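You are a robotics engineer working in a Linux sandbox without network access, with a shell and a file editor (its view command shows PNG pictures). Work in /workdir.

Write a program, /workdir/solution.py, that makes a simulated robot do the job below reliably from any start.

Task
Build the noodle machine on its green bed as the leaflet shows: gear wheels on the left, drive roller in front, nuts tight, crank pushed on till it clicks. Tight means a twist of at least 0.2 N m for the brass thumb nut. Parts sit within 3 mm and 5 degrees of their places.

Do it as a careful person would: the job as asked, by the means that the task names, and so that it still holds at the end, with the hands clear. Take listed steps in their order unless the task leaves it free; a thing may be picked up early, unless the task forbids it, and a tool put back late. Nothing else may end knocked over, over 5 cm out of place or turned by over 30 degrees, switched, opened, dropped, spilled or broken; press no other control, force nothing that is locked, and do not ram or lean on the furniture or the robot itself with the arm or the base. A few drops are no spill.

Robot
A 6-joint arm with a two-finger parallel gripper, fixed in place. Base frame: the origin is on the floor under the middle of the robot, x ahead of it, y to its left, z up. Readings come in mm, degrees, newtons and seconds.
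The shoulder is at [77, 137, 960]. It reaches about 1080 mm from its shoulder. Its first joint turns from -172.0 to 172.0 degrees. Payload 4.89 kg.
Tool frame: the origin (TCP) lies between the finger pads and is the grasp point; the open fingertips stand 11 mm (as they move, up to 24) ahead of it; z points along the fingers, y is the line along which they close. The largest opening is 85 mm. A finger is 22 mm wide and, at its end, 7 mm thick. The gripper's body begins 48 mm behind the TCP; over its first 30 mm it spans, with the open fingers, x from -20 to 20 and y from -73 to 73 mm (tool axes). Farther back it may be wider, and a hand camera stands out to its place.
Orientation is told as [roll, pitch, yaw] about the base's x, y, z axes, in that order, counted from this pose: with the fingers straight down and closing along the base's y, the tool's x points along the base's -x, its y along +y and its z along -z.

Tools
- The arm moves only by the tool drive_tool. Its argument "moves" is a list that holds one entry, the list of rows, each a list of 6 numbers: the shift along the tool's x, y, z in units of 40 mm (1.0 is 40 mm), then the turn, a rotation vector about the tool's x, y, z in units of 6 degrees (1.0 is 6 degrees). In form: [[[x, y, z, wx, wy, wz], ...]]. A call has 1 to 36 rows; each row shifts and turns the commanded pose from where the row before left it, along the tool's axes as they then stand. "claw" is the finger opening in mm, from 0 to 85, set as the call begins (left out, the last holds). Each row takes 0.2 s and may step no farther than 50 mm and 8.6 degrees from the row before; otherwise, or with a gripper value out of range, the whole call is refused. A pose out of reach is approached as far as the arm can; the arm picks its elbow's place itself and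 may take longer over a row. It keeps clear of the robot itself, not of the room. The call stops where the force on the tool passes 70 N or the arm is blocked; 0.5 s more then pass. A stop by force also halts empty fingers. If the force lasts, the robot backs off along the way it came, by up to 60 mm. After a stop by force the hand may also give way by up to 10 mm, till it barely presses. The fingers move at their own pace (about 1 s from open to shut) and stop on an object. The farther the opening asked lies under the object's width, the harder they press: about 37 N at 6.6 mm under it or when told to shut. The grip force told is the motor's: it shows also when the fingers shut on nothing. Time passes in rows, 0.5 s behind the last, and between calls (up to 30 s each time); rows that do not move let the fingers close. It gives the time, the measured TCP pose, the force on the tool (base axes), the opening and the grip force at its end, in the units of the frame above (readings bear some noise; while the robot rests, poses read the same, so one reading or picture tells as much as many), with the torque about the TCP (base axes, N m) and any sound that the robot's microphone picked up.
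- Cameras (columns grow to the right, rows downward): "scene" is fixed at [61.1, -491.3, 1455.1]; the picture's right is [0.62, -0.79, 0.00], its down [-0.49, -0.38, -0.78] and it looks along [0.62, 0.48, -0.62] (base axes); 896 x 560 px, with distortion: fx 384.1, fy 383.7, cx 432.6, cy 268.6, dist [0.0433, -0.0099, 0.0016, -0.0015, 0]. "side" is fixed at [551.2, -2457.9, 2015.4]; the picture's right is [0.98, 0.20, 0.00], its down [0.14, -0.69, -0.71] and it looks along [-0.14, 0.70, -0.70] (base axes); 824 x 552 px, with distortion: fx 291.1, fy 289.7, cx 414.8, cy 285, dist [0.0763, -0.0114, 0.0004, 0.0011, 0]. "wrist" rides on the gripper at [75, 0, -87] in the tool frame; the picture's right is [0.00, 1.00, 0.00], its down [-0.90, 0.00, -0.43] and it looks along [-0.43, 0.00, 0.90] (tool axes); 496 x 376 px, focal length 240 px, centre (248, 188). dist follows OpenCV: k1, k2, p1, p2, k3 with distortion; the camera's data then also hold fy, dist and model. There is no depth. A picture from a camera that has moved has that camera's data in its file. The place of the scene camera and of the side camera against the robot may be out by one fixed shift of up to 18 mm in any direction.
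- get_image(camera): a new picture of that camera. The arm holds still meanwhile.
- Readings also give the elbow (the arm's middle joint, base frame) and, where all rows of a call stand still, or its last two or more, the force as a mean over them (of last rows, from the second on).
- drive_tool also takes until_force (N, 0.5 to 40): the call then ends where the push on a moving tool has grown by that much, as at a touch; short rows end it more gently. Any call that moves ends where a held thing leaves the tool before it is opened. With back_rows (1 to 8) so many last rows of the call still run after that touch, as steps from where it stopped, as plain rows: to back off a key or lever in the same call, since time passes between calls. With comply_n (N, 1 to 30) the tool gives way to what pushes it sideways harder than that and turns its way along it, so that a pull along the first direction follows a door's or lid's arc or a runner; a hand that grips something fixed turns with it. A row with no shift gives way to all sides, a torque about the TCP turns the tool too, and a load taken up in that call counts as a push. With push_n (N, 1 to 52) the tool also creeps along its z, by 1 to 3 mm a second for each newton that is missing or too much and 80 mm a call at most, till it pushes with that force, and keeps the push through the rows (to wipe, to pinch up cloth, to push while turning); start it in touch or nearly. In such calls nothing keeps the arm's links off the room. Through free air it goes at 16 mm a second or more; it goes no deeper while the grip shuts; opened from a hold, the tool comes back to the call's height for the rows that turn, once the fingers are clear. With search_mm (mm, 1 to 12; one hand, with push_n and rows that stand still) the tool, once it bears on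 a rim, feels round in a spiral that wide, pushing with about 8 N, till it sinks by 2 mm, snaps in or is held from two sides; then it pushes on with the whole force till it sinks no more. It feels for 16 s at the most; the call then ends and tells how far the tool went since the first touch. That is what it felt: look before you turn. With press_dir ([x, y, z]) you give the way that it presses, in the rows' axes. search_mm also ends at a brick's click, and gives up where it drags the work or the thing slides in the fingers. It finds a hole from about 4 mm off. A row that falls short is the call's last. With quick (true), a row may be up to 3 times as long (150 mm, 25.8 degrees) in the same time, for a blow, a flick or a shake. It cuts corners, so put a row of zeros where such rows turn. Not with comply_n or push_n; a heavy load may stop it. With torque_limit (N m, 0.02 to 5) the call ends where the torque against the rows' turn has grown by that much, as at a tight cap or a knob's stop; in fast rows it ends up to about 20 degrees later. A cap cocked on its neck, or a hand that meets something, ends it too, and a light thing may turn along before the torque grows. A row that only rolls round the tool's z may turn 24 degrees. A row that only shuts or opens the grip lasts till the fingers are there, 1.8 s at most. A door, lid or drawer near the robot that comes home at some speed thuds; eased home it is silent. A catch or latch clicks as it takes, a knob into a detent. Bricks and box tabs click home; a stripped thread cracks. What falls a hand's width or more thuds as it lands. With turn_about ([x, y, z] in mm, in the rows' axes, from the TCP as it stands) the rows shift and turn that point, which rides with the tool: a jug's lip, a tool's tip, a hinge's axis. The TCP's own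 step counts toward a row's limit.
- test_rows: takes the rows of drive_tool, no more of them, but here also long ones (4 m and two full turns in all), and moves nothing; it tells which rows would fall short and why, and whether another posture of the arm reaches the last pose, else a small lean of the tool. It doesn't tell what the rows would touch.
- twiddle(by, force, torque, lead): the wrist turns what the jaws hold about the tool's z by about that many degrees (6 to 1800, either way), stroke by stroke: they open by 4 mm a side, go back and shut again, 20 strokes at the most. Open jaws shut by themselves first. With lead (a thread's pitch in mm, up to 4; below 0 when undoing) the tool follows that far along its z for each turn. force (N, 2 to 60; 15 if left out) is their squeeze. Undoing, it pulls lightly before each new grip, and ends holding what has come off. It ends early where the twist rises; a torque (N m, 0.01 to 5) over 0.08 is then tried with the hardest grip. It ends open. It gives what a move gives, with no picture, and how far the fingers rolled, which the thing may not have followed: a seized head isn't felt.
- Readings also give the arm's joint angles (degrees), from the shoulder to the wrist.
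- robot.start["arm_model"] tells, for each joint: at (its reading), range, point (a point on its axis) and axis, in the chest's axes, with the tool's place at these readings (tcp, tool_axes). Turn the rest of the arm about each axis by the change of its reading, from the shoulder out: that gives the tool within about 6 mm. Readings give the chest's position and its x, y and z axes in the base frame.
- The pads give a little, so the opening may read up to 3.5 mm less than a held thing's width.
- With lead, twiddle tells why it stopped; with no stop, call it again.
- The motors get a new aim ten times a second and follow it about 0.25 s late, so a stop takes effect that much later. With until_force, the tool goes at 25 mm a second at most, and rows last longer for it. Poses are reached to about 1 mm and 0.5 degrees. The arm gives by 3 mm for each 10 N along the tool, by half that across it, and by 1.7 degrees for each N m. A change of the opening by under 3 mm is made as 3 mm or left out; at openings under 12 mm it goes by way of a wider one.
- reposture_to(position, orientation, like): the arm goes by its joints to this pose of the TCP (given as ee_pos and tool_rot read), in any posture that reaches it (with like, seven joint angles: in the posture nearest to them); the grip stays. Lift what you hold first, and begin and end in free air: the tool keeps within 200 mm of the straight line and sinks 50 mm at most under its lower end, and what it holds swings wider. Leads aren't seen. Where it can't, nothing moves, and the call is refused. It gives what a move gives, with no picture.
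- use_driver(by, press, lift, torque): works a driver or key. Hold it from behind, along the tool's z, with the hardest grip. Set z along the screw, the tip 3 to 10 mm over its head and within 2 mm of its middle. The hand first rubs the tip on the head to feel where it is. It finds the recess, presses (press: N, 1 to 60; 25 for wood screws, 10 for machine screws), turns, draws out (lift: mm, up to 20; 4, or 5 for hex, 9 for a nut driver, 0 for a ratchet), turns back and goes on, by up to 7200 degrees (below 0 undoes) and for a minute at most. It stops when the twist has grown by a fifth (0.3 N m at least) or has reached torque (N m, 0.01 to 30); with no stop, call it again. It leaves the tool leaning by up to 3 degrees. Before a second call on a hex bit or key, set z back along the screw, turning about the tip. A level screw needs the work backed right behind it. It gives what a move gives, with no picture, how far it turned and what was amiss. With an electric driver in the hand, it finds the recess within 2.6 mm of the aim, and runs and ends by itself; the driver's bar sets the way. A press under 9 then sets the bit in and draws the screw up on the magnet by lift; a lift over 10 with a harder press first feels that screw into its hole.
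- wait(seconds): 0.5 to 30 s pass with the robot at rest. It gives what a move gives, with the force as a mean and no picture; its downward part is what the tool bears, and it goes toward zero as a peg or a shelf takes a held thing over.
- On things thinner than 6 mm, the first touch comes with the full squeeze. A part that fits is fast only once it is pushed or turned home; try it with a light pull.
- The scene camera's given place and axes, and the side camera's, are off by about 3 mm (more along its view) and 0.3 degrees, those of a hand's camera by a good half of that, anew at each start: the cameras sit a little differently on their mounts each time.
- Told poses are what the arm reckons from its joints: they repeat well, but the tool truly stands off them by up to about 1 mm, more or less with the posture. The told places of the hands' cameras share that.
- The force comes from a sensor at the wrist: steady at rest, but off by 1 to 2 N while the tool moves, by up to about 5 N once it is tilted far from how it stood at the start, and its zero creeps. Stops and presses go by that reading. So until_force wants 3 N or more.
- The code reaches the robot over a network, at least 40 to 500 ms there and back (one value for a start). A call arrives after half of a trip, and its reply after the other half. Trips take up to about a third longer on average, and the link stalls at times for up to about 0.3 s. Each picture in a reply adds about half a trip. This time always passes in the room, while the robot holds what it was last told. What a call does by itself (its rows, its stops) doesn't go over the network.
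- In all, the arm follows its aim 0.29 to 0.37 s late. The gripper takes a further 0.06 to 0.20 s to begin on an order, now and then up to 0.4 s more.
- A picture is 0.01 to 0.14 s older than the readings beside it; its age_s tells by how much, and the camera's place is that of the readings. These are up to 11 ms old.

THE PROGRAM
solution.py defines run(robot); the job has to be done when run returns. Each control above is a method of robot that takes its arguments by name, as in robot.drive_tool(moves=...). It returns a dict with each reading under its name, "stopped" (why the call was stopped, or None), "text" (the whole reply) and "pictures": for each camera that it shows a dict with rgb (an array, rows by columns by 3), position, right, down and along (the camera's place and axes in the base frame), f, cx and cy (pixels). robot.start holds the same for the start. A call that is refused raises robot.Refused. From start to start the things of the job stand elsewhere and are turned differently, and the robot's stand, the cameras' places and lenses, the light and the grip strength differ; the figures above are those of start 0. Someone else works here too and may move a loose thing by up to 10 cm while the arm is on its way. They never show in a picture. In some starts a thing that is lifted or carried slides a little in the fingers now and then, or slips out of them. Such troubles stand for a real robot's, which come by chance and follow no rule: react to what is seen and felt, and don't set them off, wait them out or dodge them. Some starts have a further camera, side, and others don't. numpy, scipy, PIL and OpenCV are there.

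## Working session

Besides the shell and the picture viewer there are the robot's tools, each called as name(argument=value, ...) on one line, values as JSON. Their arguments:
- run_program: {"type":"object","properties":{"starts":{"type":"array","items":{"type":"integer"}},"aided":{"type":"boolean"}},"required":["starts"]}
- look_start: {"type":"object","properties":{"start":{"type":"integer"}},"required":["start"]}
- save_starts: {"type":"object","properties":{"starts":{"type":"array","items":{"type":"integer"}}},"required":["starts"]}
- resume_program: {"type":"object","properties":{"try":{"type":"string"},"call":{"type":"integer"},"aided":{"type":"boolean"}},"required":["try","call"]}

Start 0 reads:
t: 0.0
ee_pos: [555.2, 75.0, 1145.8]
tool_rot: [-0.1, 0.0, 0.0]
wrist_force: [0.0, 0.0, 0.0]
torque: [0.0, 0.0, 0.0]
width: 85.3
gripper_force: 0.0
joint angles: [-6.9, -1.3, 0.0, 90.8, 89.6, 90.1, -6.9]
elbow: [51.1, 8.1, 1385.0]
chest position: [0.0, -0.0, 960.0]
chest axes: [[1.0, 0.0002, 0.0], [-0.0002, 1.0, 0.0], [0.0, 0.0, 1.0]]
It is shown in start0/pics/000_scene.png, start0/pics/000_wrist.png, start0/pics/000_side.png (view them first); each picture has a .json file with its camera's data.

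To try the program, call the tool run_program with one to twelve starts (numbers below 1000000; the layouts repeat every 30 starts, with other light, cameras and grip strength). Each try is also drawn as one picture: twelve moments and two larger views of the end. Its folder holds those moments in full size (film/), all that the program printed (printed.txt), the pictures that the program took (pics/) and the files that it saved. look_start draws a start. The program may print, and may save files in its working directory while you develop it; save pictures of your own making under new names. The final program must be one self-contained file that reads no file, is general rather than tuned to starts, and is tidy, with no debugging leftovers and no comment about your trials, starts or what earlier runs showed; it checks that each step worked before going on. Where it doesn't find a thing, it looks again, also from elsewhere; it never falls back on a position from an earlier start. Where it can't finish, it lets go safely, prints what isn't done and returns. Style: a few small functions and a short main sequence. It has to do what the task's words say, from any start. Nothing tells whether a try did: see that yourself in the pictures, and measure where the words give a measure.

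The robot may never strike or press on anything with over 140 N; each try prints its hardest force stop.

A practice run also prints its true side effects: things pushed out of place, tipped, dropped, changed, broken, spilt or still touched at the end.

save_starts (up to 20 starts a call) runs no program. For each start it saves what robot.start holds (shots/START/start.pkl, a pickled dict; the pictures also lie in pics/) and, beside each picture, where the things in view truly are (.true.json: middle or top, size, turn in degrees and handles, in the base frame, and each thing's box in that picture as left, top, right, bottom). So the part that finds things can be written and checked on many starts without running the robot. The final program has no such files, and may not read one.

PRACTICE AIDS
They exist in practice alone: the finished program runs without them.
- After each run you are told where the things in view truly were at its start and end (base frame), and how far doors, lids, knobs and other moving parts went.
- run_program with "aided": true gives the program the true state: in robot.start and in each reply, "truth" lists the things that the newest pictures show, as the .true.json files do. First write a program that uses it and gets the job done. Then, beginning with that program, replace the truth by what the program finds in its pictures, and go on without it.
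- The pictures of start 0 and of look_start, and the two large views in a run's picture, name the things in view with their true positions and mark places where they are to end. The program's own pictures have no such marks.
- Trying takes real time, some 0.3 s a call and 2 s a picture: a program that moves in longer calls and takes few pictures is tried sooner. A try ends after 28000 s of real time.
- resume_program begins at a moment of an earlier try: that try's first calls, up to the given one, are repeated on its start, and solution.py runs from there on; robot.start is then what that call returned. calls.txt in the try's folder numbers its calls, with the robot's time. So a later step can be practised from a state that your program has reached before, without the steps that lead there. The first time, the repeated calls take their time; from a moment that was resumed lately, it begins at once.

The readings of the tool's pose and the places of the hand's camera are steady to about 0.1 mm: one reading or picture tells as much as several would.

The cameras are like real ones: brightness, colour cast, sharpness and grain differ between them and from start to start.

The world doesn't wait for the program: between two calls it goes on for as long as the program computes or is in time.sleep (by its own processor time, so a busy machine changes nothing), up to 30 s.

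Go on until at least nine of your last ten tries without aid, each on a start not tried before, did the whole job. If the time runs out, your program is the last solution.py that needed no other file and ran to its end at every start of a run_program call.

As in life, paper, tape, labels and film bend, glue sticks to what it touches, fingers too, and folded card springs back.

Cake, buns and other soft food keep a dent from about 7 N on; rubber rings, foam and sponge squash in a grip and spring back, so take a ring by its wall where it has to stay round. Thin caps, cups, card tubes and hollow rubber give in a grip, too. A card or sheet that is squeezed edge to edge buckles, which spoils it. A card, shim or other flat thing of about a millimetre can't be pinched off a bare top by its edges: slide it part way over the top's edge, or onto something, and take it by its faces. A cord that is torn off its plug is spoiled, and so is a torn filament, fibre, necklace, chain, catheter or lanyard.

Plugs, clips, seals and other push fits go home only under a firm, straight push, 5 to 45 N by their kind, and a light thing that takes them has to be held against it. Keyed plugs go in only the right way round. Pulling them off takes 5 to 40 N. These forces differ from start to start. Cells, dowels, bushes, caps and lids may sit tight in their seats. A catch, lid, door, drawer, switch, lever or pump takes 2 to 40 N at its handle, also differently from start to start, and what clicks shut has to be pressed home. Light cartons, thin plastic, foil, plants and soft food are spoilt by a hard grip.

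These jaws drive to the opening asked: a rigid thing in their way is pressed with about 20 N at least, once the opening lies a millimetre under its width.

```bash
cd /workdir; ls -laR . | head -50; cat start0/pics/*.json; nproc; free -g; python3 -V
```

```text
.:
total 16
drwxr-xr-x  4 agent agent 4096 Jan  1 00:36 .
drwxr-xr-x 22 root  root  4096 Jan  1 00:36 ..
drwxr-xr-x  2 agent agent 4096 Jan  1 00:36 pics
drwxr-xr-x  3 agent agent 4096 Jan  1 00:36 start0

./pics:
total 8
drwxr-xr-x 2 agent agent 4096 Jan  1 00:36 .
drwxr-xr-x 4 agent agent 4096 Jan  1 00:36 ..

./start0:
total 12
drwxr-xr-x 3 agent agent 4096 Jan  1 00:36 .
drwxr-xr-x 4 agent agent 4096 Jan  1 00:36 ..
drwxr-xr-x 2 agent agent 4096 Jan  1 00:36 pics

./start0/pics:
total 1556
drwxr-xr-x 2 agent agent   4096 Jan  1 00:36 .
drwxr-xr-x 3 agent agent   4096 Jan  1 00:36 ..
-rw-r--r-- 1 agent agent    273 Jan  1  1970 000_scene.json
-rw-r--r-- 1 agent agent 667730 Jan  1  1970 000_scene.png
-rw-r--r-- 1 agent agent    273 Jan  1  1970 000_side.json
-rw-r--r-- 1 agent agent 634417 Jan  1  1970 000_side.png
-rw-r--r-- 1 agent agent    194 Jan  1  1970 000_wrist.json
-rw-r--r-- 1 agent agent 263792 Jan  1  1970 000_wrist.png
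{"position": [61.1, -491.3, 1455.1], "right": [0.6157, -0.788, 0.0], "down": [-0.4911, -0.3838, -0.782], "along": [0.6162, 0.4815, -0.6233], "f": 384.1, "cx": 432.6, "cy": 268.6, "fy": 383.7, "dist": [0.0433, -0.0099, 0.0016, -0.0015, 0], "model": "radial", "age_s": 0.045}{"position": [551.2, -2457.9, 2015.4], "right": [0.9808, 0.195, 0.0], "down": [0.1368, -0.6882, -0.7125], "along": [-0.139, 0.6988, -0.7017], "f": 291.1, "cx": 414.8, "cy": 285.0, "fy": 289.7, "dist": [0.0763, -0.0114, 0.0004, 0.0011, 0], "model": "radial", "age_s": 0.038}{"position": [480.7, 75.3, 1233.0], "right": [-0.0009, 1.0, -0.0012], "down": [0.9027, 0.0013, 0.4301], "along": [0.4301, -0.0007, -0.9027], "f": 239.8, "cx": 248.0, "cy": 188.0, "age_s": 0.022}2
               total        used        free      shared  buff/cache   available
Mem:               3           0           3           0           0           3
Swap:              0           0           0
Python 3.13.15
```

View /workdir/start0/pics/000_scene.png

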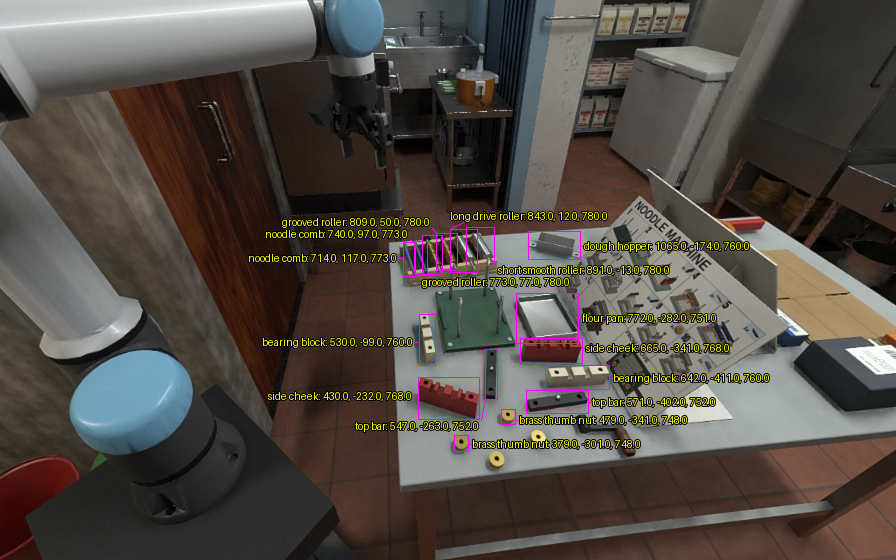

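View /workdir/start0/pics/000_wrist.png

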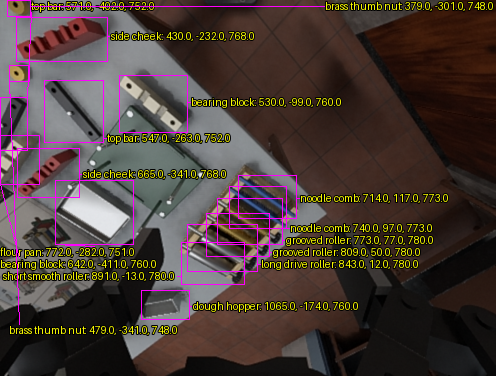

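View /workdir/start0/pics/000_side.png

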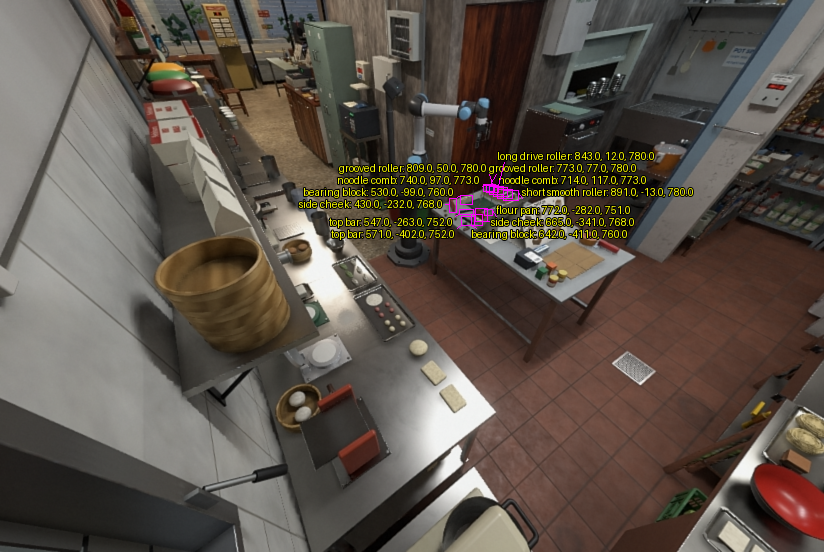

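save_starts(starts=[0,1,2,3,4,5,6,7,8,9,10,11,12,13,14,15,16,17,18,19])

```text
shots/0: start.pkl, pics/000_scene.true.json, pics/000_wrist.true.json, pics/000_side.true.json
shots/1: start.pkl, pics/000_scene.true.json, pics/000_wrist.true.json, pics/000_side.true.json
shots/2: start.pkl, pics/000_scene.true.json, pics/000_wrist.true.json, pics/000_side.true.json
shots/3: start.pkl, pics/000_scene.true.json, pics/000_wrist.true.json, pics/000_side.true.json
shots/4: start.pkl, pics/000_scene.true.json, pics/000_wrist.true.json, pics/000_side.true.json
shots/5: start.pkl, pics/000_scene.true.json, pics/000_wrist.true.json, pics/000_side.true.json
shots/6: start.pkl, pics/000_scene.true.json, pics/000_wrist.true.json, pics/000_side.true.json
shots/7: start.pkl, pics/000_scene.true.json, pics/000_wrist.true.json, pics/000_side.true.json
shots/8: start.pkl, pics/000_scene.true.json, pics/000_wrist.true.json, pics/000_side.true.json
shots/9: start.pkl, pics/000_scene.true.json, pics/000_wrist.true.json, pics/000_side.true.json
shots/10: start.pkl, pics/000_scene.true.json, pics/000_wrist.true.json, pics/000_side.true.json
shots/11: start.pkl, pics/000_scene.true.json, pics/000_wrist.true.json, pics/000_side.true.json
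shots/12: start.pkl, pics/000_scene.true.json, pics/000_wrist.true.json, pics/000_side.true.json
shots/13: start.pkl, pics/000_scene.true.json, pics/000_wrist.true.json, pics/000_side.true.json
shots/14: start.pkl, pics/000_scene.true.json, pics/000_wrist.true.json, pics/000_side.true.json
shots/15: start.pkl, pics/000_scene.true.json, pics/000_wrist.true.json, pics/000_side.true.json
shots/16: start.pkl, pics/000_scene.true.json, pics/000_wrist.true.json, pics/000_side.true.json
shots/17: start.pkl, pics/000_scene.true.json, pics/000_wrist.true.json, pics/000_side.true.json
shots/18: start.pkl, pics/000_scene.true.json, pics/000_wrist.true.json, pics/000_side.true.json
shots/19: start.pkl, pics/000_scene.true.json, pics/000_wrist.true.json, pics/000_side.true.json
```

look_start(start=1)

```text
t: 0.0
ee_pos: [574.6, -123.3, 1103.4]
tool_rot: [0.0, -0.1, 0.0]
wrist_force: [0.0, 0.0, 0.0]
torque: [0.0, 0.0, 0.0]
width: 85.1
gripper_force: 0.1
joint angles: [-28.1, 2.9, 0.0, 92.8, 95.8, 90.0, -28.1]
elbow: [81.9, -4.1, 1384.1]
chest position: [0.1, -0.2, 959.9]
chest axes: [[1.0, -0.0002, 0.0], [0.0002, 1.0, 0.0], [0.0, 0.0, 1.0]]
pictures: runs/002_start1/pics/000_scene.png, runs/002_start1/pics/000_wrist.png, runs/002_start1/pics/000_side.png
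```

```bash
cd /workdir; ls -R shots/0; cat shots/0/pics/000_scene.true.json; echo; python3 -c "
import pickle
d=pickle.load(open('shots/0/start.pkl','rb'))
for k,v in d.items():
    if k=='pictures':
        for c,p in v.items(): print(c,{a:(b.shape if hasattr(b,'shape') else b) for a,b in p.items()})
    else: print(k,':',v)
"
```

```text
shots/0:
pics
start.pkl

shots/0/pics:
000_scene.json
000_scene.png
000_scene.true.json
000_side.json
000_side.png
000_side.true.json
000_wrist.json
000_wrist.png
000_wrist.true.json
{"time_s": 0.0, "things": [{"name": "flour pan", "centre": [772.0, -282.0, 751.0], "size": [108.0, 139.0, 22.0], "yaw": -43.0, "tilt": 0, "foot_top_z": [740.0, 762.0], "box": [516, 293, 578, 343]}, {"name": "side cheek", "centre": [430.0, -232.0, 768.0], "size": [120.0, 20.0, 55.0], "yaw": 109.0, "tilt": 0, "foot_top_z": [740.0, 795.0], "box": [418, 377, 479, 419]}, {"name": "bearing block", "centre": [530.0, -99.0, 760.0], "size": [120.0, 20.0, 40.0], "yaw": 47.0, "tilt": 0, "foot_top_z": [740.0, 780.0], "box": [419, 314, 435, 365]}, {"name": "top bar", "centre": [547.0, -263.0, 752.0], "size": [120.0, 20.0, 25.0], "yaw": 30.0, "tilt": 0, "foot_top_z": [740.0, 765.0], "box": [485, 349, 497, 399]}, {"name": "side cheek", "centre": [665.0, -341.0, 768.0], "size": [120.0, 20.0, 55.0], "yaw": -53.0, "tilt": 0, "foot_top_z": [740.0, 795.0], "box": [520, 338, 582, 363]}, {"name": "bearing block", "centre": [642.0, -411.0, 760.0], "size": [120.0, 20.0, 40.0], "yaw": -47.0, "tilt": 0, "foot_top_z": [740.0, 780.0], "box": [545, 365, 609, 389]}, {"name": "top bar", "centre": [571.0, -402.0, 752.0], "size": [120.0, 20.0, 25.0], "yaw": -42.0, "tilt": 0, "foot_top_z": [740.0, 765.0], "box": [526, 390, 588, 413]}, {"name": "noodle comb", "centre": [714.0, 117.0, 773.0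], "size": [152.0, 6.0, 29.0], "yaw": -128.0, "tilt": 0, "foot_top_z": [759.0, 788.0], "box": [403, 242, 415, 276]}, {"name": "noodle comb", "centre": [740.0, 97.0, 773.0], "size": [152.0, 6.0, 29.0], "yaw": -128.0, "tilt": 0, "foot_top_z": [759.0, 788.0], "box": [414, 241, 427, 274]}, {"name": "grooved roller", "centre": [773.0, 77.0, 780.0], "size": [25.0, 25.0, 167.0], "yaw": -38.0, "tilt": 90, "foot_top_z": [765.0, 795.0], "box": [422, 235, 442, 274]}, {"name": "grooved roller", "centre": [809.0, 50.0, 780.0], "size": [25.0, 25.0, 167.0], "yaw": -38.0, "tilt": 90, "foot_top_z": [765.0, 795.0], "box": [436, 233, 457, 270]}, {"name": "long drive roller", "centre": [843.0, 12.0, 780.0], "size": [35.0, 35.0, 184.0], "yaw": -38.0, "tilt": 90, "foot_top_z": [759.0, 800.0], "box": [450, 229, 477, 272]}, {"name": "short smooth roller", "centre": [891.0, -13.0, 780.0], "size": [35.0, 35.0, 167.0], "yaw": -38.0, "tilt": 90, "foot_top_z": [759.0, 800.0], "box": [466, 227, 494, 265]}, {"name": "dough hopper", "centre": [1065.0, -174.0, 760.0], "size": [154.0, 56.0, 40.0], "yaw": 104.0, "tilt": 0, "foot_top_z": [740.0, 780.0], "box": [528, 231, 580, 259]}, {"name": "brass thumb nut", "centre": [379.0, -301.0, 748.0], "size": [26.0, 26.0, 16.0], "yaw": -157.0, "tilt": 0, "foot_top_z": [740.0, 756.0], "box": [454, 435, 468, 451]}, {"name": "brass thumb nut", "centre": [479.0, -341.0, 748.0], "size": [26.0, 26.0, 16.0], "yaw": -160.0, "tilt": 0, "foot_top_z": [740.0, 756.0], "box": [501, 409, 515, 424]}]}
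stopped : None
text : t: 0.0
ee_pos: [555.2, 75.0, 1145.8]
tool_rot: [-0.1, 0.0, 0.0]
wrist_force: [0.0, 0.0, 0.0]
torque: [0.0, 0.0, 0.0]
width: 85.3
gripper_force: 0.0
joint angles: [-6.9, -1.3, 0.0, 90.8, 89.6, 90.1, -6.9]
elbow: [51.1, 8.1, 1385.0]
chest position: [0.0, -0.0, 960.0]
chest axes: [[1.0, 0.0002, 0.0], [-0.0002, 1.0, 0.0], [0.0, 0.0, 1.0]]
t : 0.0
ee_pos : [555.2, 75.0, 1145.8]
tool_rot : [-0.1, 0.0, 0.0]
wrist_force : [0.0, 0.0, 0.0]
torque : [0.0, 0.0, 0.0]
width : 85.3
gripper_force : 0.0
joint angles : [-6.9, -1.3, 0.0, 90.8, 89.6, 90.1, -6.9]
elbow : [51.1, 8.1, 1385.0]
chest position : [0.0, -0.0, 960.0]
chest axes : [[1.0, 0.0002, 0.0], [-0.0002, 1.0, 0.0], [0.0, 0.0, 1.0]]
scene {'position': (3,), 'right': (3,), 'down': (3,), 'along': (3,), 'f': 384.1, 'cx': 432.6, 'cy': 268.6, 'fy': 383.7, 'dist': (5,), 'model': 'radial', 'age_s': 0.045, 'rgb': (560, 896, 3)}
wrist {'position': (3,), 'right': (3,), 'down': (3,), 'along': (3,), 'f': 239.8, 'cx': 248.0, 'cy': 188.0, 'age_s': 0.022, 'rgb': (376, 496, 3)}
side {'position': (3,), 'right': (3,), 'down': (3,), 'along': (3,), 'f': 291.1, 'cx': 414.8, 'cy': 285.0, 'fy': 289.7, 'dist': (5,), 'model': 'radial', 'age_s': 0.038, 'rgb': (552, 824, 3)}
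arm_model : {'at': [-6.9, -1.28, 0.0, 90.85, 89.62, 90.05, -6.93], 'range': [[-170.0, 170.0], [-95.0, 112.0], [0.0, 0.0], [2.0, 164.0], [-66.0, 273.0], [-170.0, 170.0], [-175.0, 175.0]], 'point': [[60.0, 0.0, 0.0], [76.6, 137.0, 0.0], [76.6, 137.0, 0.0], [51.4, 8.1, 424.9], [440.6, -39.0, 427.8], [455.8, 87.1, 427.8], [555.2, 74.9, 327.9]], 'axis': [[0.0, 0.0, 1.0], [0.1202, 0.9928, 0.0], [0.0, 0.0, 0.0], [0.1202, 0.9928, 0.0], [-0.1202, -0.9928, 0.0], [-0.9928, 0.1202, -0.0009], [0.0008, -0.001, -1.0]], 'slides': [False, False, False, False, False, False, False], 'tcp': [555.3, 74.8, 185.9], 'tool_axes': [[-1.0, -0.0005, -0.0008], [-0.0005, 1.0, -0.001], [0.0008, -0.001, -1.0]]}
```

View /workdir/runs/002_start1/pics/000_scene.png

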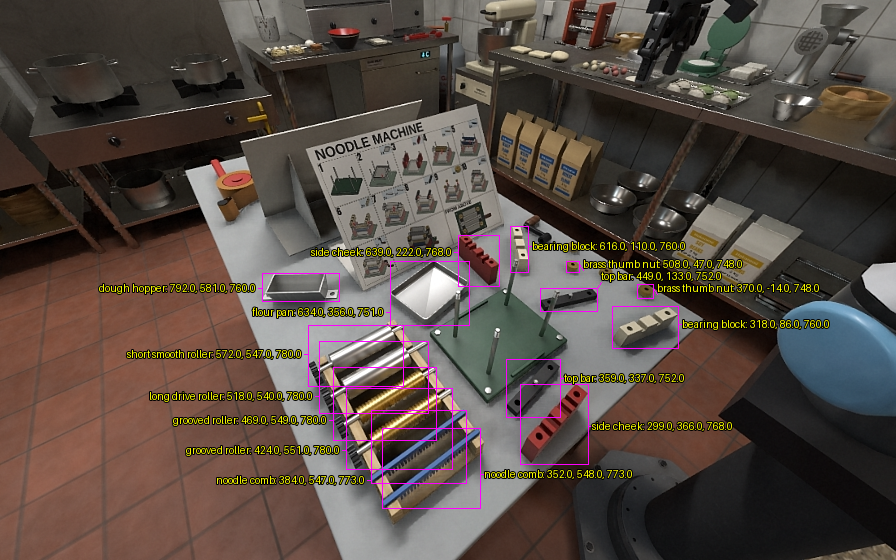

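```bash
cd /workdir; mkdir -p v; python3 -c "
import pickle,cv2,numpy as np,json
for g in range(0,20,4):
    ims=[]
    for s in range(g,g+4):
        d=pickle.load(open(f'shots/{s}/start.pkl','rb'))
        im=d['pictures']['scene']['rgb'][:,:,::-1].copy()
        print(s,im.shape,d['ee_pos'],d['tool_rot'],list(d['pictures']),d['pictures']['scene']['position'],d['pictures']['scene']['f'],d['pictures']['wrist']['f'],d['pictures']['wrist']['rgb'].shape,d['chest position'])
        ims.append(cv2.resize(im,(896,560)))
    cv2.imwrite(f'v/m{g}.png',np.vstack([np.hstack(ims[:2]),np.hstack(ims[2:])]))
"
```

```text
0 (560, 896, 3) [555.2, 75.0, 1145.8] [-0.1, 0.0, 0.0] ['scene', 'wrist', 'side'] [  61.1 -491.3 1455.1] 384.1 239.8 (376, 496, 3) [0.0, -0.0, 960.0]
1 (560, 896, 3) [574.6, -123.3, 1103.4] [0.0, -0.1, 0.0] ['scene', 'wrist', 'side'] [ 230.6  642.5 1293.4] 338.2 239.8 (376, 496, 3) [0.1, -0.2, 959.9]
2 (560, 896, 3) [385.0, -251.9, 1042.6] [0.0, -0.1, 0.0] ['scene', 'wrist', 'side'] [ 226.4  484.1 1300.6] 441.4 239.8 (376, 496, 3) [-0.1, -0.1, 960.2]
3 (560, 896, 3) [514.2, -203.6, 1114.3] [-0.1, 0.0, 0.1] ['scene', 'wrist', 'side'] [ 405.7 -637.7 1294.5] 393.7 239.8 (376, 496, 3) [-0.2, 0.0, 959.9]
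4 (560, 896, 3) [580.8, -59.7, 1081.1] [0.0, 0.0, 0.0] ['scene', 'wrist', 'side'] [ 407.1  642.4 1451.2] 341.5 239.8 (376, 496, 3) [-0.1, -0.2, 960.1]
5 (560, 896, 3) [523.5, 202.1, 1109.6] [0.0, -0.2, -0.1] ['scene', 'wrist', 'side'] [  61.7 -494.4 1453.4] 413.1 239.8 (376, 496, 3) [-0.0, 0.0, 960.1]
6 (560, 896, 3) [373.2, -283.0, 1142.7] [0.0, 0.0, 0.0] ['scene', 'wrist', 'side'] [ 396.6 -493.5 1449.9] 408.2 239.8 (376, 496, 3) [-0.0, -0.1, 960.0]
7 (560, 896, 3) [632.2, 121.6, 1124.5] [0.0, -0.1, -0.1] ['scene', 'wrist', 'side'] [  61.9 -641.8 1455.1] 439.9 239.8 (376, 496, 3) [-0.1, -0.1, 960.1]
8 (560, 896, 3) [366.9, 329.5, 1042.1] [0.0, 0.0, -0.1] ['scene', 'wrist', 'side'] [ 393.3 -636.5 1456.4] 406.2 239.8 (376, 496, 3) [0.2, -0.0, 960.0]
9 (560, 896, 3) [497.3, -142.8, 1105.5] [0.0, 0.0, 0.0] ['scene', 'wrist', 'side'] [  62.3 -643.4 1454.4] 455.8 239.8 (376, 496, 3) [-0.0, 0.0, 960.0]
10 (560, 896, 3) [538.3, 156.7, 1095.5] [0.1, 0.0, -0.1] ['scene', 'wrist', 'side'] [ 226.7 -638.3 1293.9] 365.0 239.8 (376, 496, 3) [0.1, 0.1, 960.0]
11 (560, 896, 3) [285.9, 397.3, 1138.9] [0.0, 0.0, 0.0] ['scene', 'wrist', 'side'] [ 397.7  639.4 1292. ] 303.7 239.8 (376, 496, 3) [-0.3, -0.0, 959.9]
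12 (560, 896, 3) [566.0, 187.7, 1091.5] [0.0, 0.0, 0.0] ['scene', 'wrist', 'side'] [ 400.8 -490.6 1451.1] 332.4 239.8 (376, 496, 3) [0.0, 0.1, 960.0]
13 (560, 896, 3) [393.4, 449.9, 1048.6] [0.1, 0.0, 0.0] ['scene', 'wrist', 'side'] [  65.9  646.5 1298.7] 350.2 239.8 (376, 496, 3) [0.0, -0.0, 960.1]
14 (560, 896, 3) [505.2, 101.5, 1147.1] [0.0, 0.0, 0.0] ['scene', 'wrist', 'side'] [ 400.8  487.8 1452.6] 425.5 239.8 (376, 496, 3) [-0.0, 0.0, 960.1]
15 (560, 896, 3) [413.2, -147.1, 1097.1] [0.0, 0.1, -0.1] ['scene', 'wrist', 'side'] [  60.4 -645.3 1451.9] 422.1 239.8 (376, 496, 3) [0.0, -0.2, 960.0]
16 (560, 896, 3) [533.7, 100.3, 1117.1] [0.0, 0.0, 0.0] ['scene', 'wrist', 'side'] [ 223.1 -489.5 1291.6] 303.7 239.8 (376, 496, 3) [-0.1, -0.1, 960.1]
17 (560, 896, 3) [445.7, -242.4, 1135.9] [0.0, 0.0, 0.0] ['scene', 'wrist', 'side'] [ 407.8 -640.1 1293.4] 327.9 239.8 (376, 496, 3) [0.1, 0.0, 960.0]
18 (560, 896, 3) [478.7, 148.2, 1103.9] [0.1, 0.0, -0.1] ['scene', 'wrist', 'side'] [ 220.4 -489.6 1451.2] 303.7 239.8 (376, 496, 3) [0.1, -0.1, 960.1]
19 (560, 896, 3) [260.4, 561.9, 1080.5] [0.1, 0.1, -0.1] ['scene', 'wrist', 'side'] [ 217.4 -634.7 1297.2] 438.1 239.8 (376, 496, 3) [0.1, 0.0, 959.9]
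```

View /workdir/v/m0.png

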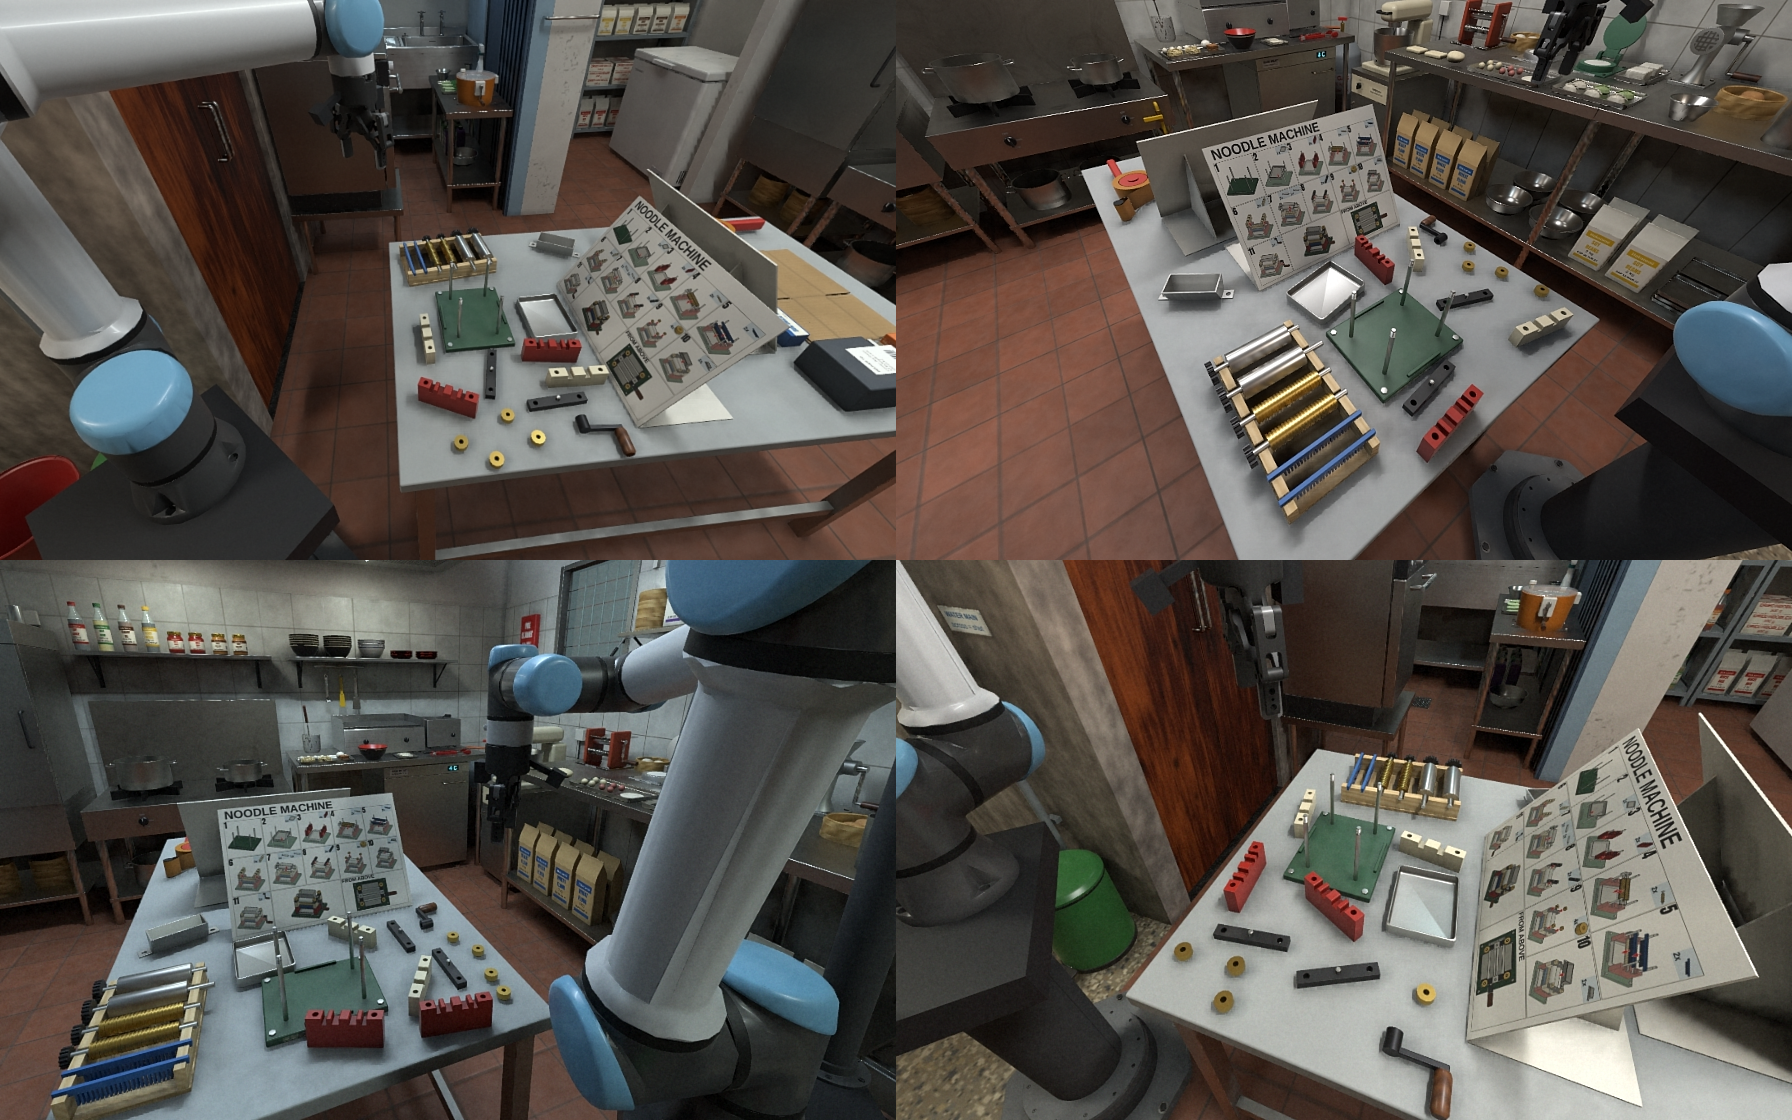

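View /workdir/v/m4.png

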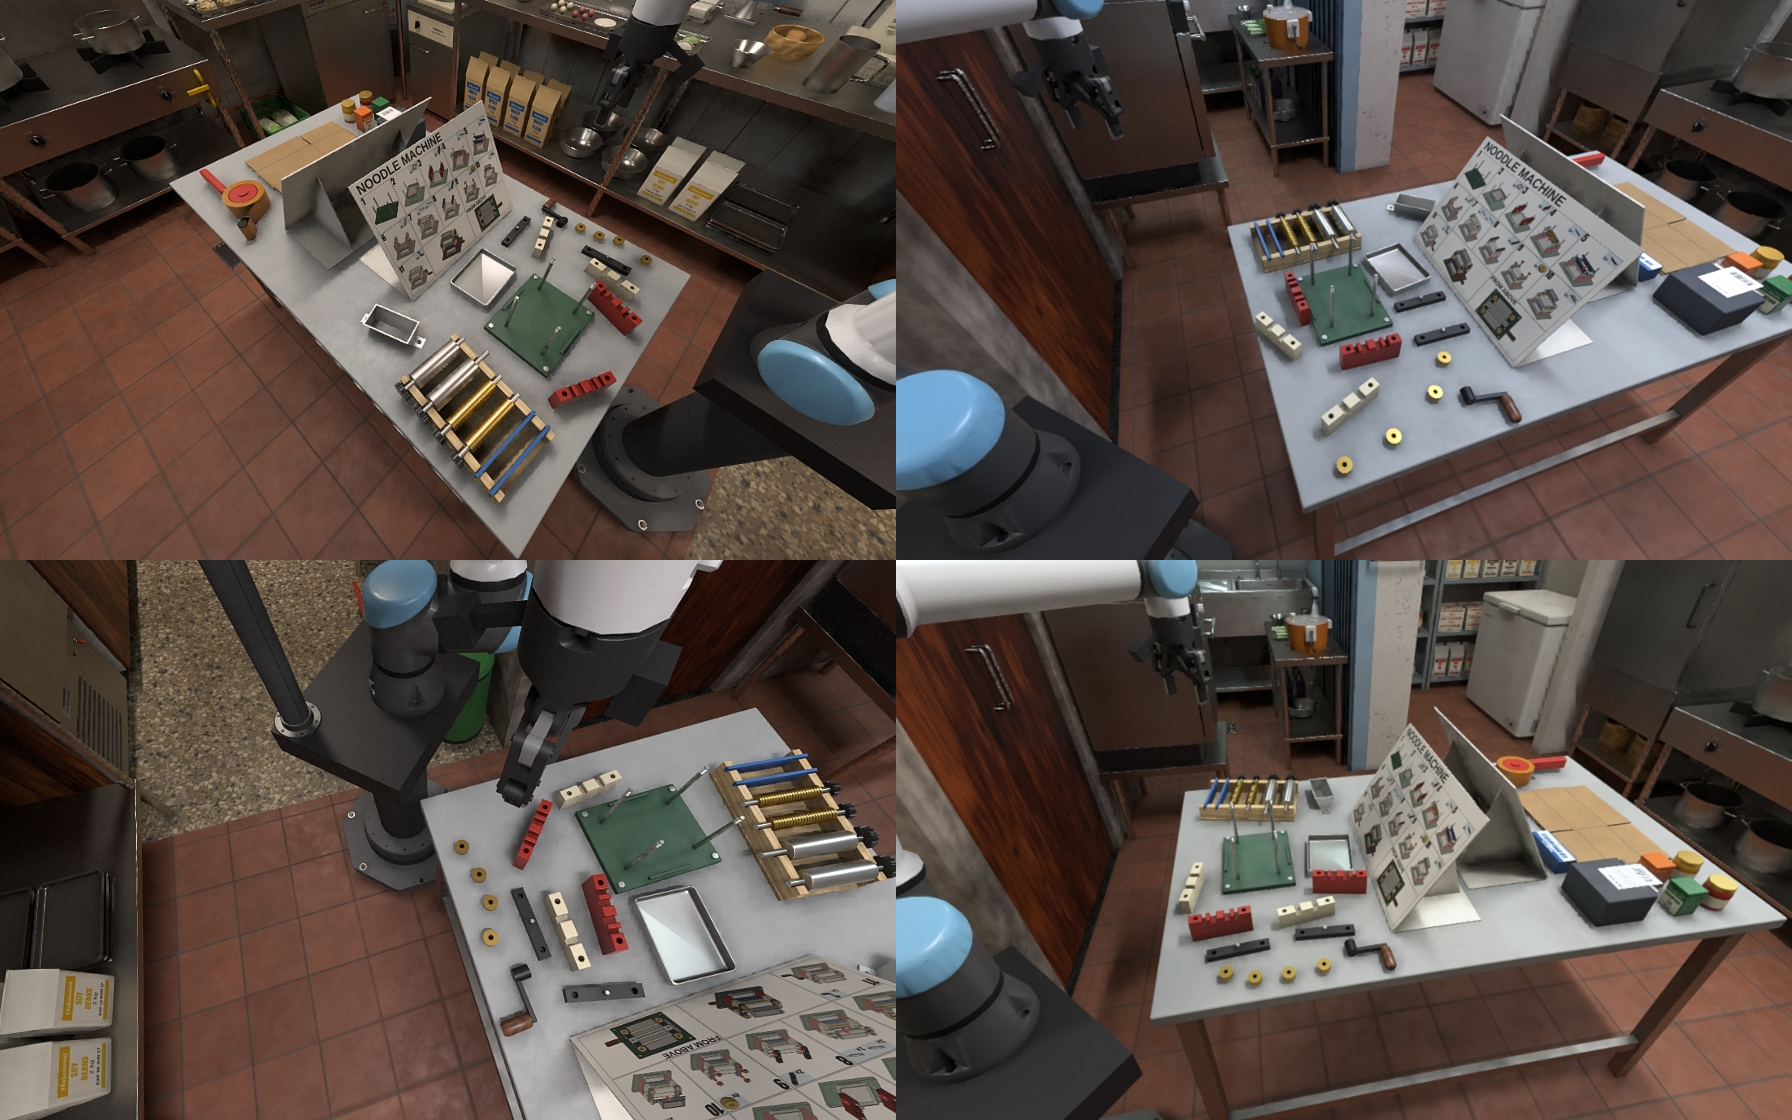

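View /workdir/v/m8.png

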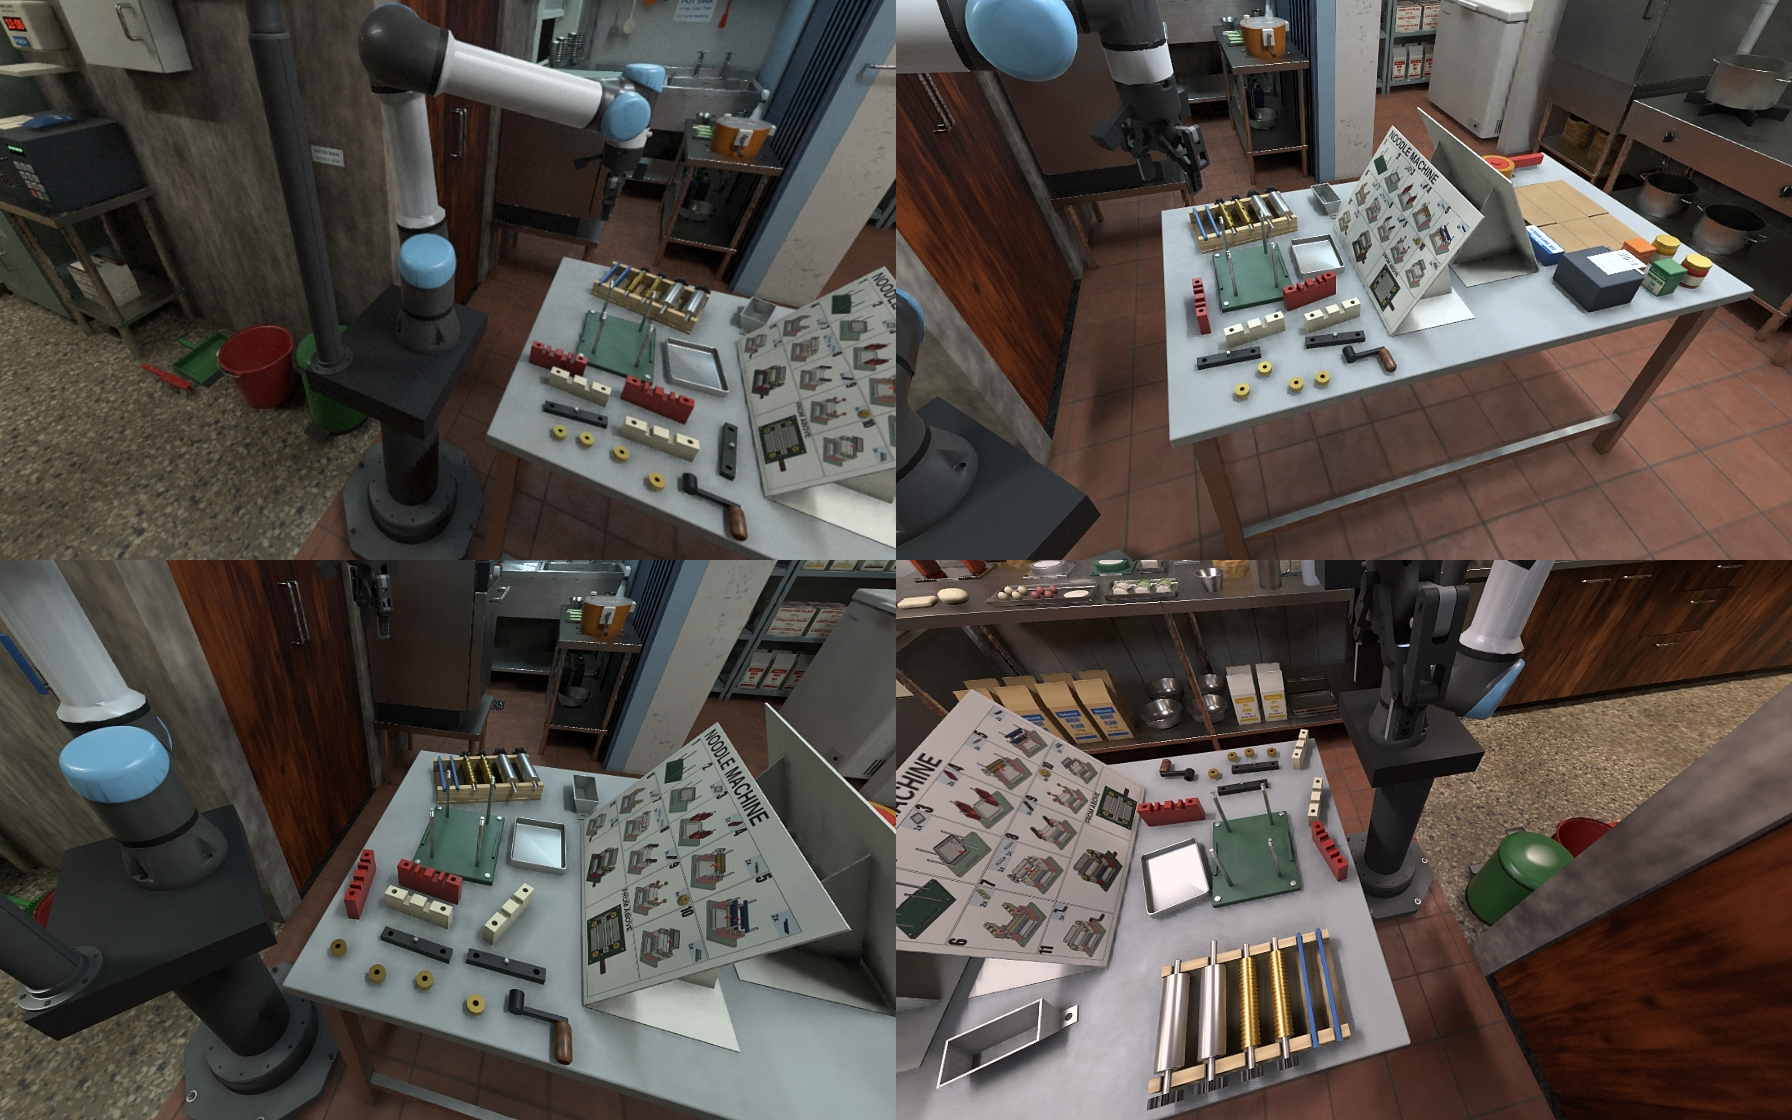

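save_starts(starts=[20,21,22,23,24,25,26,27,28,29,30,31,60,61])

```text
shots/20: start.pkl, pics/000_scene.true.json, pics/000_wrist.true.json, pics/000_side.true.json
shots/21: start.pkl, pics/000_scene.true.json, pics/000_wrist.true.json, pics/000_side.true.json
shots/22: start.pkl, pics/000_scene.true.json, pics/000_wrist.true.json, pics/000_side.true.json
shots/23: start.pkl, pics/000_scene.true.json, pics/000_wrist.true.json, pics/000_side.true.json
shots/24: start.pkl, pics/000_scene.true.json, pics/000_wrist.true.json, pics/000_side.true.json
shots/25: start.pkl, pics/000_scene.true.json, pics/000_wrist.true.json, pics/000_side.true.json
shots/26: start.pkl, pics/000_scene.true.json, pics/000_wrist.true.json, pics/000_side.true.json
shots/27: start.pkl, pics/000_scene.true.json, pics/000_wrist.true.json, pics/000_side.true.json
shots/28: start.pkl, pics/000_scene.true.json, pics/000_wrist.true.json, pics/000_side.true.json
shots/29: start.pkl, pics/000_scene.true.json, pics/000_wrist.true.json, pics/000_side.true.json
shots/30: start.pkl, pics/000_scene.true.json, pics/000_wrist.true.json, pics/000_side.true.json
shots/31: start.pkl, pics/000_scene.true.json, pics/000_wrist.true.json, pics/000_side.true.json
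shots/60: start.pkl, pics/000_scene.true.json, pics/000_wrist.true.json, pics/000_side.true.json
shots/61: start.pkl, pics/000_scene.true.json, pics/000_wrist.true.json, pics/000_side.true.json
```

```bash
cd /workdir; python3 -c "
import pickle,cv2,numpy as np,json
names=set()
for s in list(range(32))+[60,61]:
    T={}
    for c in ['scene','wrist','side']:
        try: t=json.load(open(f'shots/{s}/pics/000_{c}.true.json'))
        except: continue
        for x in t['things']:
            T[(x['name'],tuple(x['centre']))]=x
            names.add((x['name'],tuple(x['size']),tuple(k for k in x)))
    d=pickle.load(open(f'shots/{s}/start.pkl','rb'))
    def g(n): return [(int(x['centre'][0]),int(x['centre'][1]),int(x['yaw'])) for k,x in T.items() if n in k[0]]
    print(s,len(T),'ee',[int(v) for v in d['ee_pos']],'pan',g('pan'),'drive',g('drive'),'hop',g('hopper'),'crank',g('crank'),'bed',g('bed'), 'z',set(x['foot_top_z'][0] for k,x in T.items() if 'pan' in k[0]))
for n in sorted(names): print(n)
"
```

```text
0 16 ee [555, 75, 1145] pan [(772, -282, -43)] drive [(843, 12, -38)] hop [(1065, -174, 104)] crank [] bed [] z {740.0}
1 16 ee [574, -123, 1103] pan [(634, 356, 11)] drive [(518, 540, -1)] hop [(792, 581, 56)] crank [] bed [] z {740.0}
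2 16 ee [385, -251, 1042] pan [(838, -115, 48)] drive [(894, 74, -47)] hop [(1060, -105, 63)] crank [] bed [] z {740.0}
3 16 ee [514, -203, 1114] pan [(729, -310, -41)] drive [(917, -49, -41)] hop [(1101, -219, 65)] crank [] bed [] z {740.0}
4 16 ee [580, -59, 1081] pan [(629, 215, 4)] drive [(508, 463, -5)] hop [(690, 463, -162)] crank [] bed [] z {740.0}
5 16 ee [523, 202, 1109] pan [(778, -321, -37)] drive [(813, -111, -44)] hop [(1027, -287, -85)] crank [] bed [] z {740.0}
6 16 ee [373, -283, 1142] pan [(687, -213, -139)] drive [(830, 24, -52)] hop [(1020, -130, -174)] crank [] bed [] z {740.0}
7 16 ee [632, 121, 1124] pan [(737, -167, -53)] drive [(828, 100, -57)] hop [(944, 6, -133)] crank [] bed [] z {740.0}
8 16 ee [366, 329, 1042] pan [(627, 220, -175)] drive [(572, 432, -15)] hop [(770, 477, 71)] crank [] bed [] z {740.0}
9 16 ee [497, -142, 1105] pan [(828, -203, -47)] drive [(899, 4, -38)] hop [(1064, -101, -130)] crank [] bed [] z {740.0}
10 16 ee [538, 156, 1095] pan [(690, -264, -44)] drive [(777, -44, -26)] hop [(896, -191, -133)] crank [] bed [] z {740.0}
11 16 ee [285, 397, 1138] pan [(616, 288, -167)] drive [(534, 536, 0)] hop [(815, 508, -167)] crank [] bed [] z {740.0}
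12 16 ee [566, 187, 1091] pan [(762, -268, 126)] drive [(827, -57, -54)] hop [(1037, -161, 121)] crank [] bed [] z {740.0}
13 16 ee [393, 449, 1048] pan [(626, 319, 159)] drive [(578, 531, -5)] hop [(786, 543, 178)] crank [] bed [] z {740.0}
14 16 ee [505, 101, 1147] pan [(721, -173, -48)] drive [(805, 32, -34)] hop [(937, -100, -50)] crank [] bed [] z {740.0}
15 16 ee [413, -147, 1097] pan [(695, -341, -42)] drive [(822, -176, -40)] hop [(968, -329, -139)] crank [] bed [] z {740.0}
16 16 ee [533, 100, 1117] pan [(713, -264, -57)] drive [(747, -39, -44)] hop [(951, -185, 87)] crank [] bed [] z {740.0}
17 16 ee [445, -242, 1135] pan [(736, -224, -49)] drive [(853, -29, -43)] hop [(988, -148, 3)] crank [] bed [] z {740.0}
18 16 ee [478, 148, 1103] pan [(729, -297, -45)] drive [(782, -74, -51)] hop [(914, -209, 19)] crank [] bed [] z {740.0}
19 16 ee [260, 561, 1080] pan [(634, 176, 172)] drive [(549, 415, -27)] hop [(799, 443, -161)] crank [] bed [] z {740.0}
20 16 ee [537, -330, 1064] pan [(708, -188, -41)] drive [(797, 57, -39)] hop [(992, -45, 120)] crank [] bed [] z {740.0}
21 16 ee [425, -403, 1141] pan [(678, -362, -50)] drive [(752, -110, -39)] hop [(922, -237, 69)] crank [] bed [] z {740.0}
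22 16 ee [365, -282, 1112] pan [(722, -190, -49)] drive [(808, 20, -52)] hop [(999, -118, 88)] crank [] bed [] z {740.0}
23 16 ee [571, 161, 1091] pan [(628, 281, -8)] drive [(563, 520, 9)] hop [(767, 516, 8)] crank [] bed [] z {740.0}
24 16 ee [610, 135, 1126] pan [(710, -328, 146)] drive [(791, -132, -63)] hop [(972, -239, -139)] crank [] bed [] z {740.0}
25 16 ee [587, 1, 1132] pan [(791, -245, -49)] drive [(868, 16, -50)] hop [(1014, -117, 110)] crank [] bed [] z {740.0}
26 16 ee [509, 336, 1108] pan [(638, 364, 0)] drive [(494, 556, 6)] hop [(804, 545, 19)] crank [] bed [] z {740.0}
27 16 ee [281, -334, 1044] pan [(737, -363, -37)] drive [(784, -127, -54)] hop [(952, -225, 130)] crank [] bed [] z {740.0}
28 16 ee [334, -463, 1085] pan [(817, -287, -37)] drive [(930, -36, -41)] hop [(1088, -190, 178)] crank [] bed [] z {740.0}
29 16 ee [219, -410, 1085] pan [(700, -326, -39)] drive [(776, -81, -46)] hop [(904, -199, -63)] crank [] bed [] z {740.0}
30 16 ee [218, -377, 1117] pan [(772, -282, -43)] drive [(843, 12, -38)] hop [(1065, -174, 104)] crank [] bed [] z {740.0}
31 16 ee [577, 121, 1091] pan [(634, 356, 11)] drive [(518, 540, -1)] hop [(792, 581, 56)] crank [] bed [] z {740.0}
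60 16 ee [399, -430, 1107] pan [(772, -282, -43)] drive [(843, 12, -38)] hop [(1065, -174, 104)] crank [] bed [] z {740.0}
61 16 ee [440, -87, 1048] pan [(634, 356, 11)] drive [(518, 540, -1)] hop [(792, 581, 56)] crank [] bed [] z {740.0}
('bearing block', (120.0, 20.0, 40.0), ('name', 'centre', 'size', 'yaw', 'tilt', 'foot_top_z'))
('bearing block', (120.0, 20.0, 40.0), ('name', 'centre', 'size', 'yaw', 'tilt', 'foot_top_z', 'box'))
('brass thumb nut', (26.0, 26.0, 16.0), ('name', 'centre', 'size', 'yaw', 'tilt', 'foot_top_z'))
('brass thumb nut', (26.0, 26.0, 16.0), ('name', 'centre', 'size', 'yaw', 'tilt', 'foot_top_z', 'box'))
('dough hopper', (154.0, 56.0, 40.0), ('name', 'centre', 'size', 'yaw', 'tilt', 'foot_top_z'))
('dough hopper', (154.0, 56.0, 40.0), ('name', 'centre', 'size', 'yaw', 'tilt', 'foot_top_z', 'box'))
('flour pan', (108.0, 139.0, 22.0), ('name', 'centre', 'size', 'yaw', 'tilt', 'foot_top_z'))
('flour pan', (108.0, 139.0, 22.0), ('name', 'centre', 'size', 'yaw', 'tilt', 'foot_top_z', 'box'))
('grooved roller', (25.0, 25.0, 167.0), ('name', 'centre', 'size', 'yaw', 'tilt', 'foot_top_z'))
('grooved roller', (25.0, 25.0, 167.0), ('name', 'centre', 'size', 'yaw', 'tilt', 'foot_top_z', 'box'))
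('long drive roller', (35.0, 35.0, 184.0), ('name', 'centre', 'size', 'yaw', 'tilt', 'foot_top_z'))
('long drive roller', (35.0, 35.0, 184.0), ('name', 'centre', 'size', 'yaw', 'tilt', 'foot_top_z', 'box'))
('noodle comb', (152.0, 6.0, 29.0), ('name', 'centre', 'size', 'yaw', 'tilt', 'foot_top_z'))
('noodle comb', (152.0, 6.0, 29.0), ('name', 'centre', 'size', 'yaw', 'tilt', 'foot_top_z', 'box'))
('short smooth roller', (35.0, 35.0, 167.0), ('name', 'centre', 'size', 'yaw', 'tilt', 'foot_top_z'))
('short smooth roller', (35.0, 35.0, 167.0), ('name', 'centre', 'size', 'yaw', 'tilt', 'foot_top_z', 'box'))
('side cheek', (120.0, 20.0, 55.0), ('name', 'centre', 'size', 'yaw', 'tilt', 'foot_top_z'))
('side cheek', (120.0, 20.0, 55.0), ('name', 'centre', 'size', 'yaw', 'tilt', 'foot_top_z', 'box'))
('top bar', (120.0, 20.0, 25.0), ('name', 'centre', 'size', 'yaw', 'tilt', 'foot_top_z'))
('top bar', (120.0, 20.0, 25.0), ('name', 'centre', 'size', 'yaw', 'tilt', 'foot_top_z', 'box'))
```

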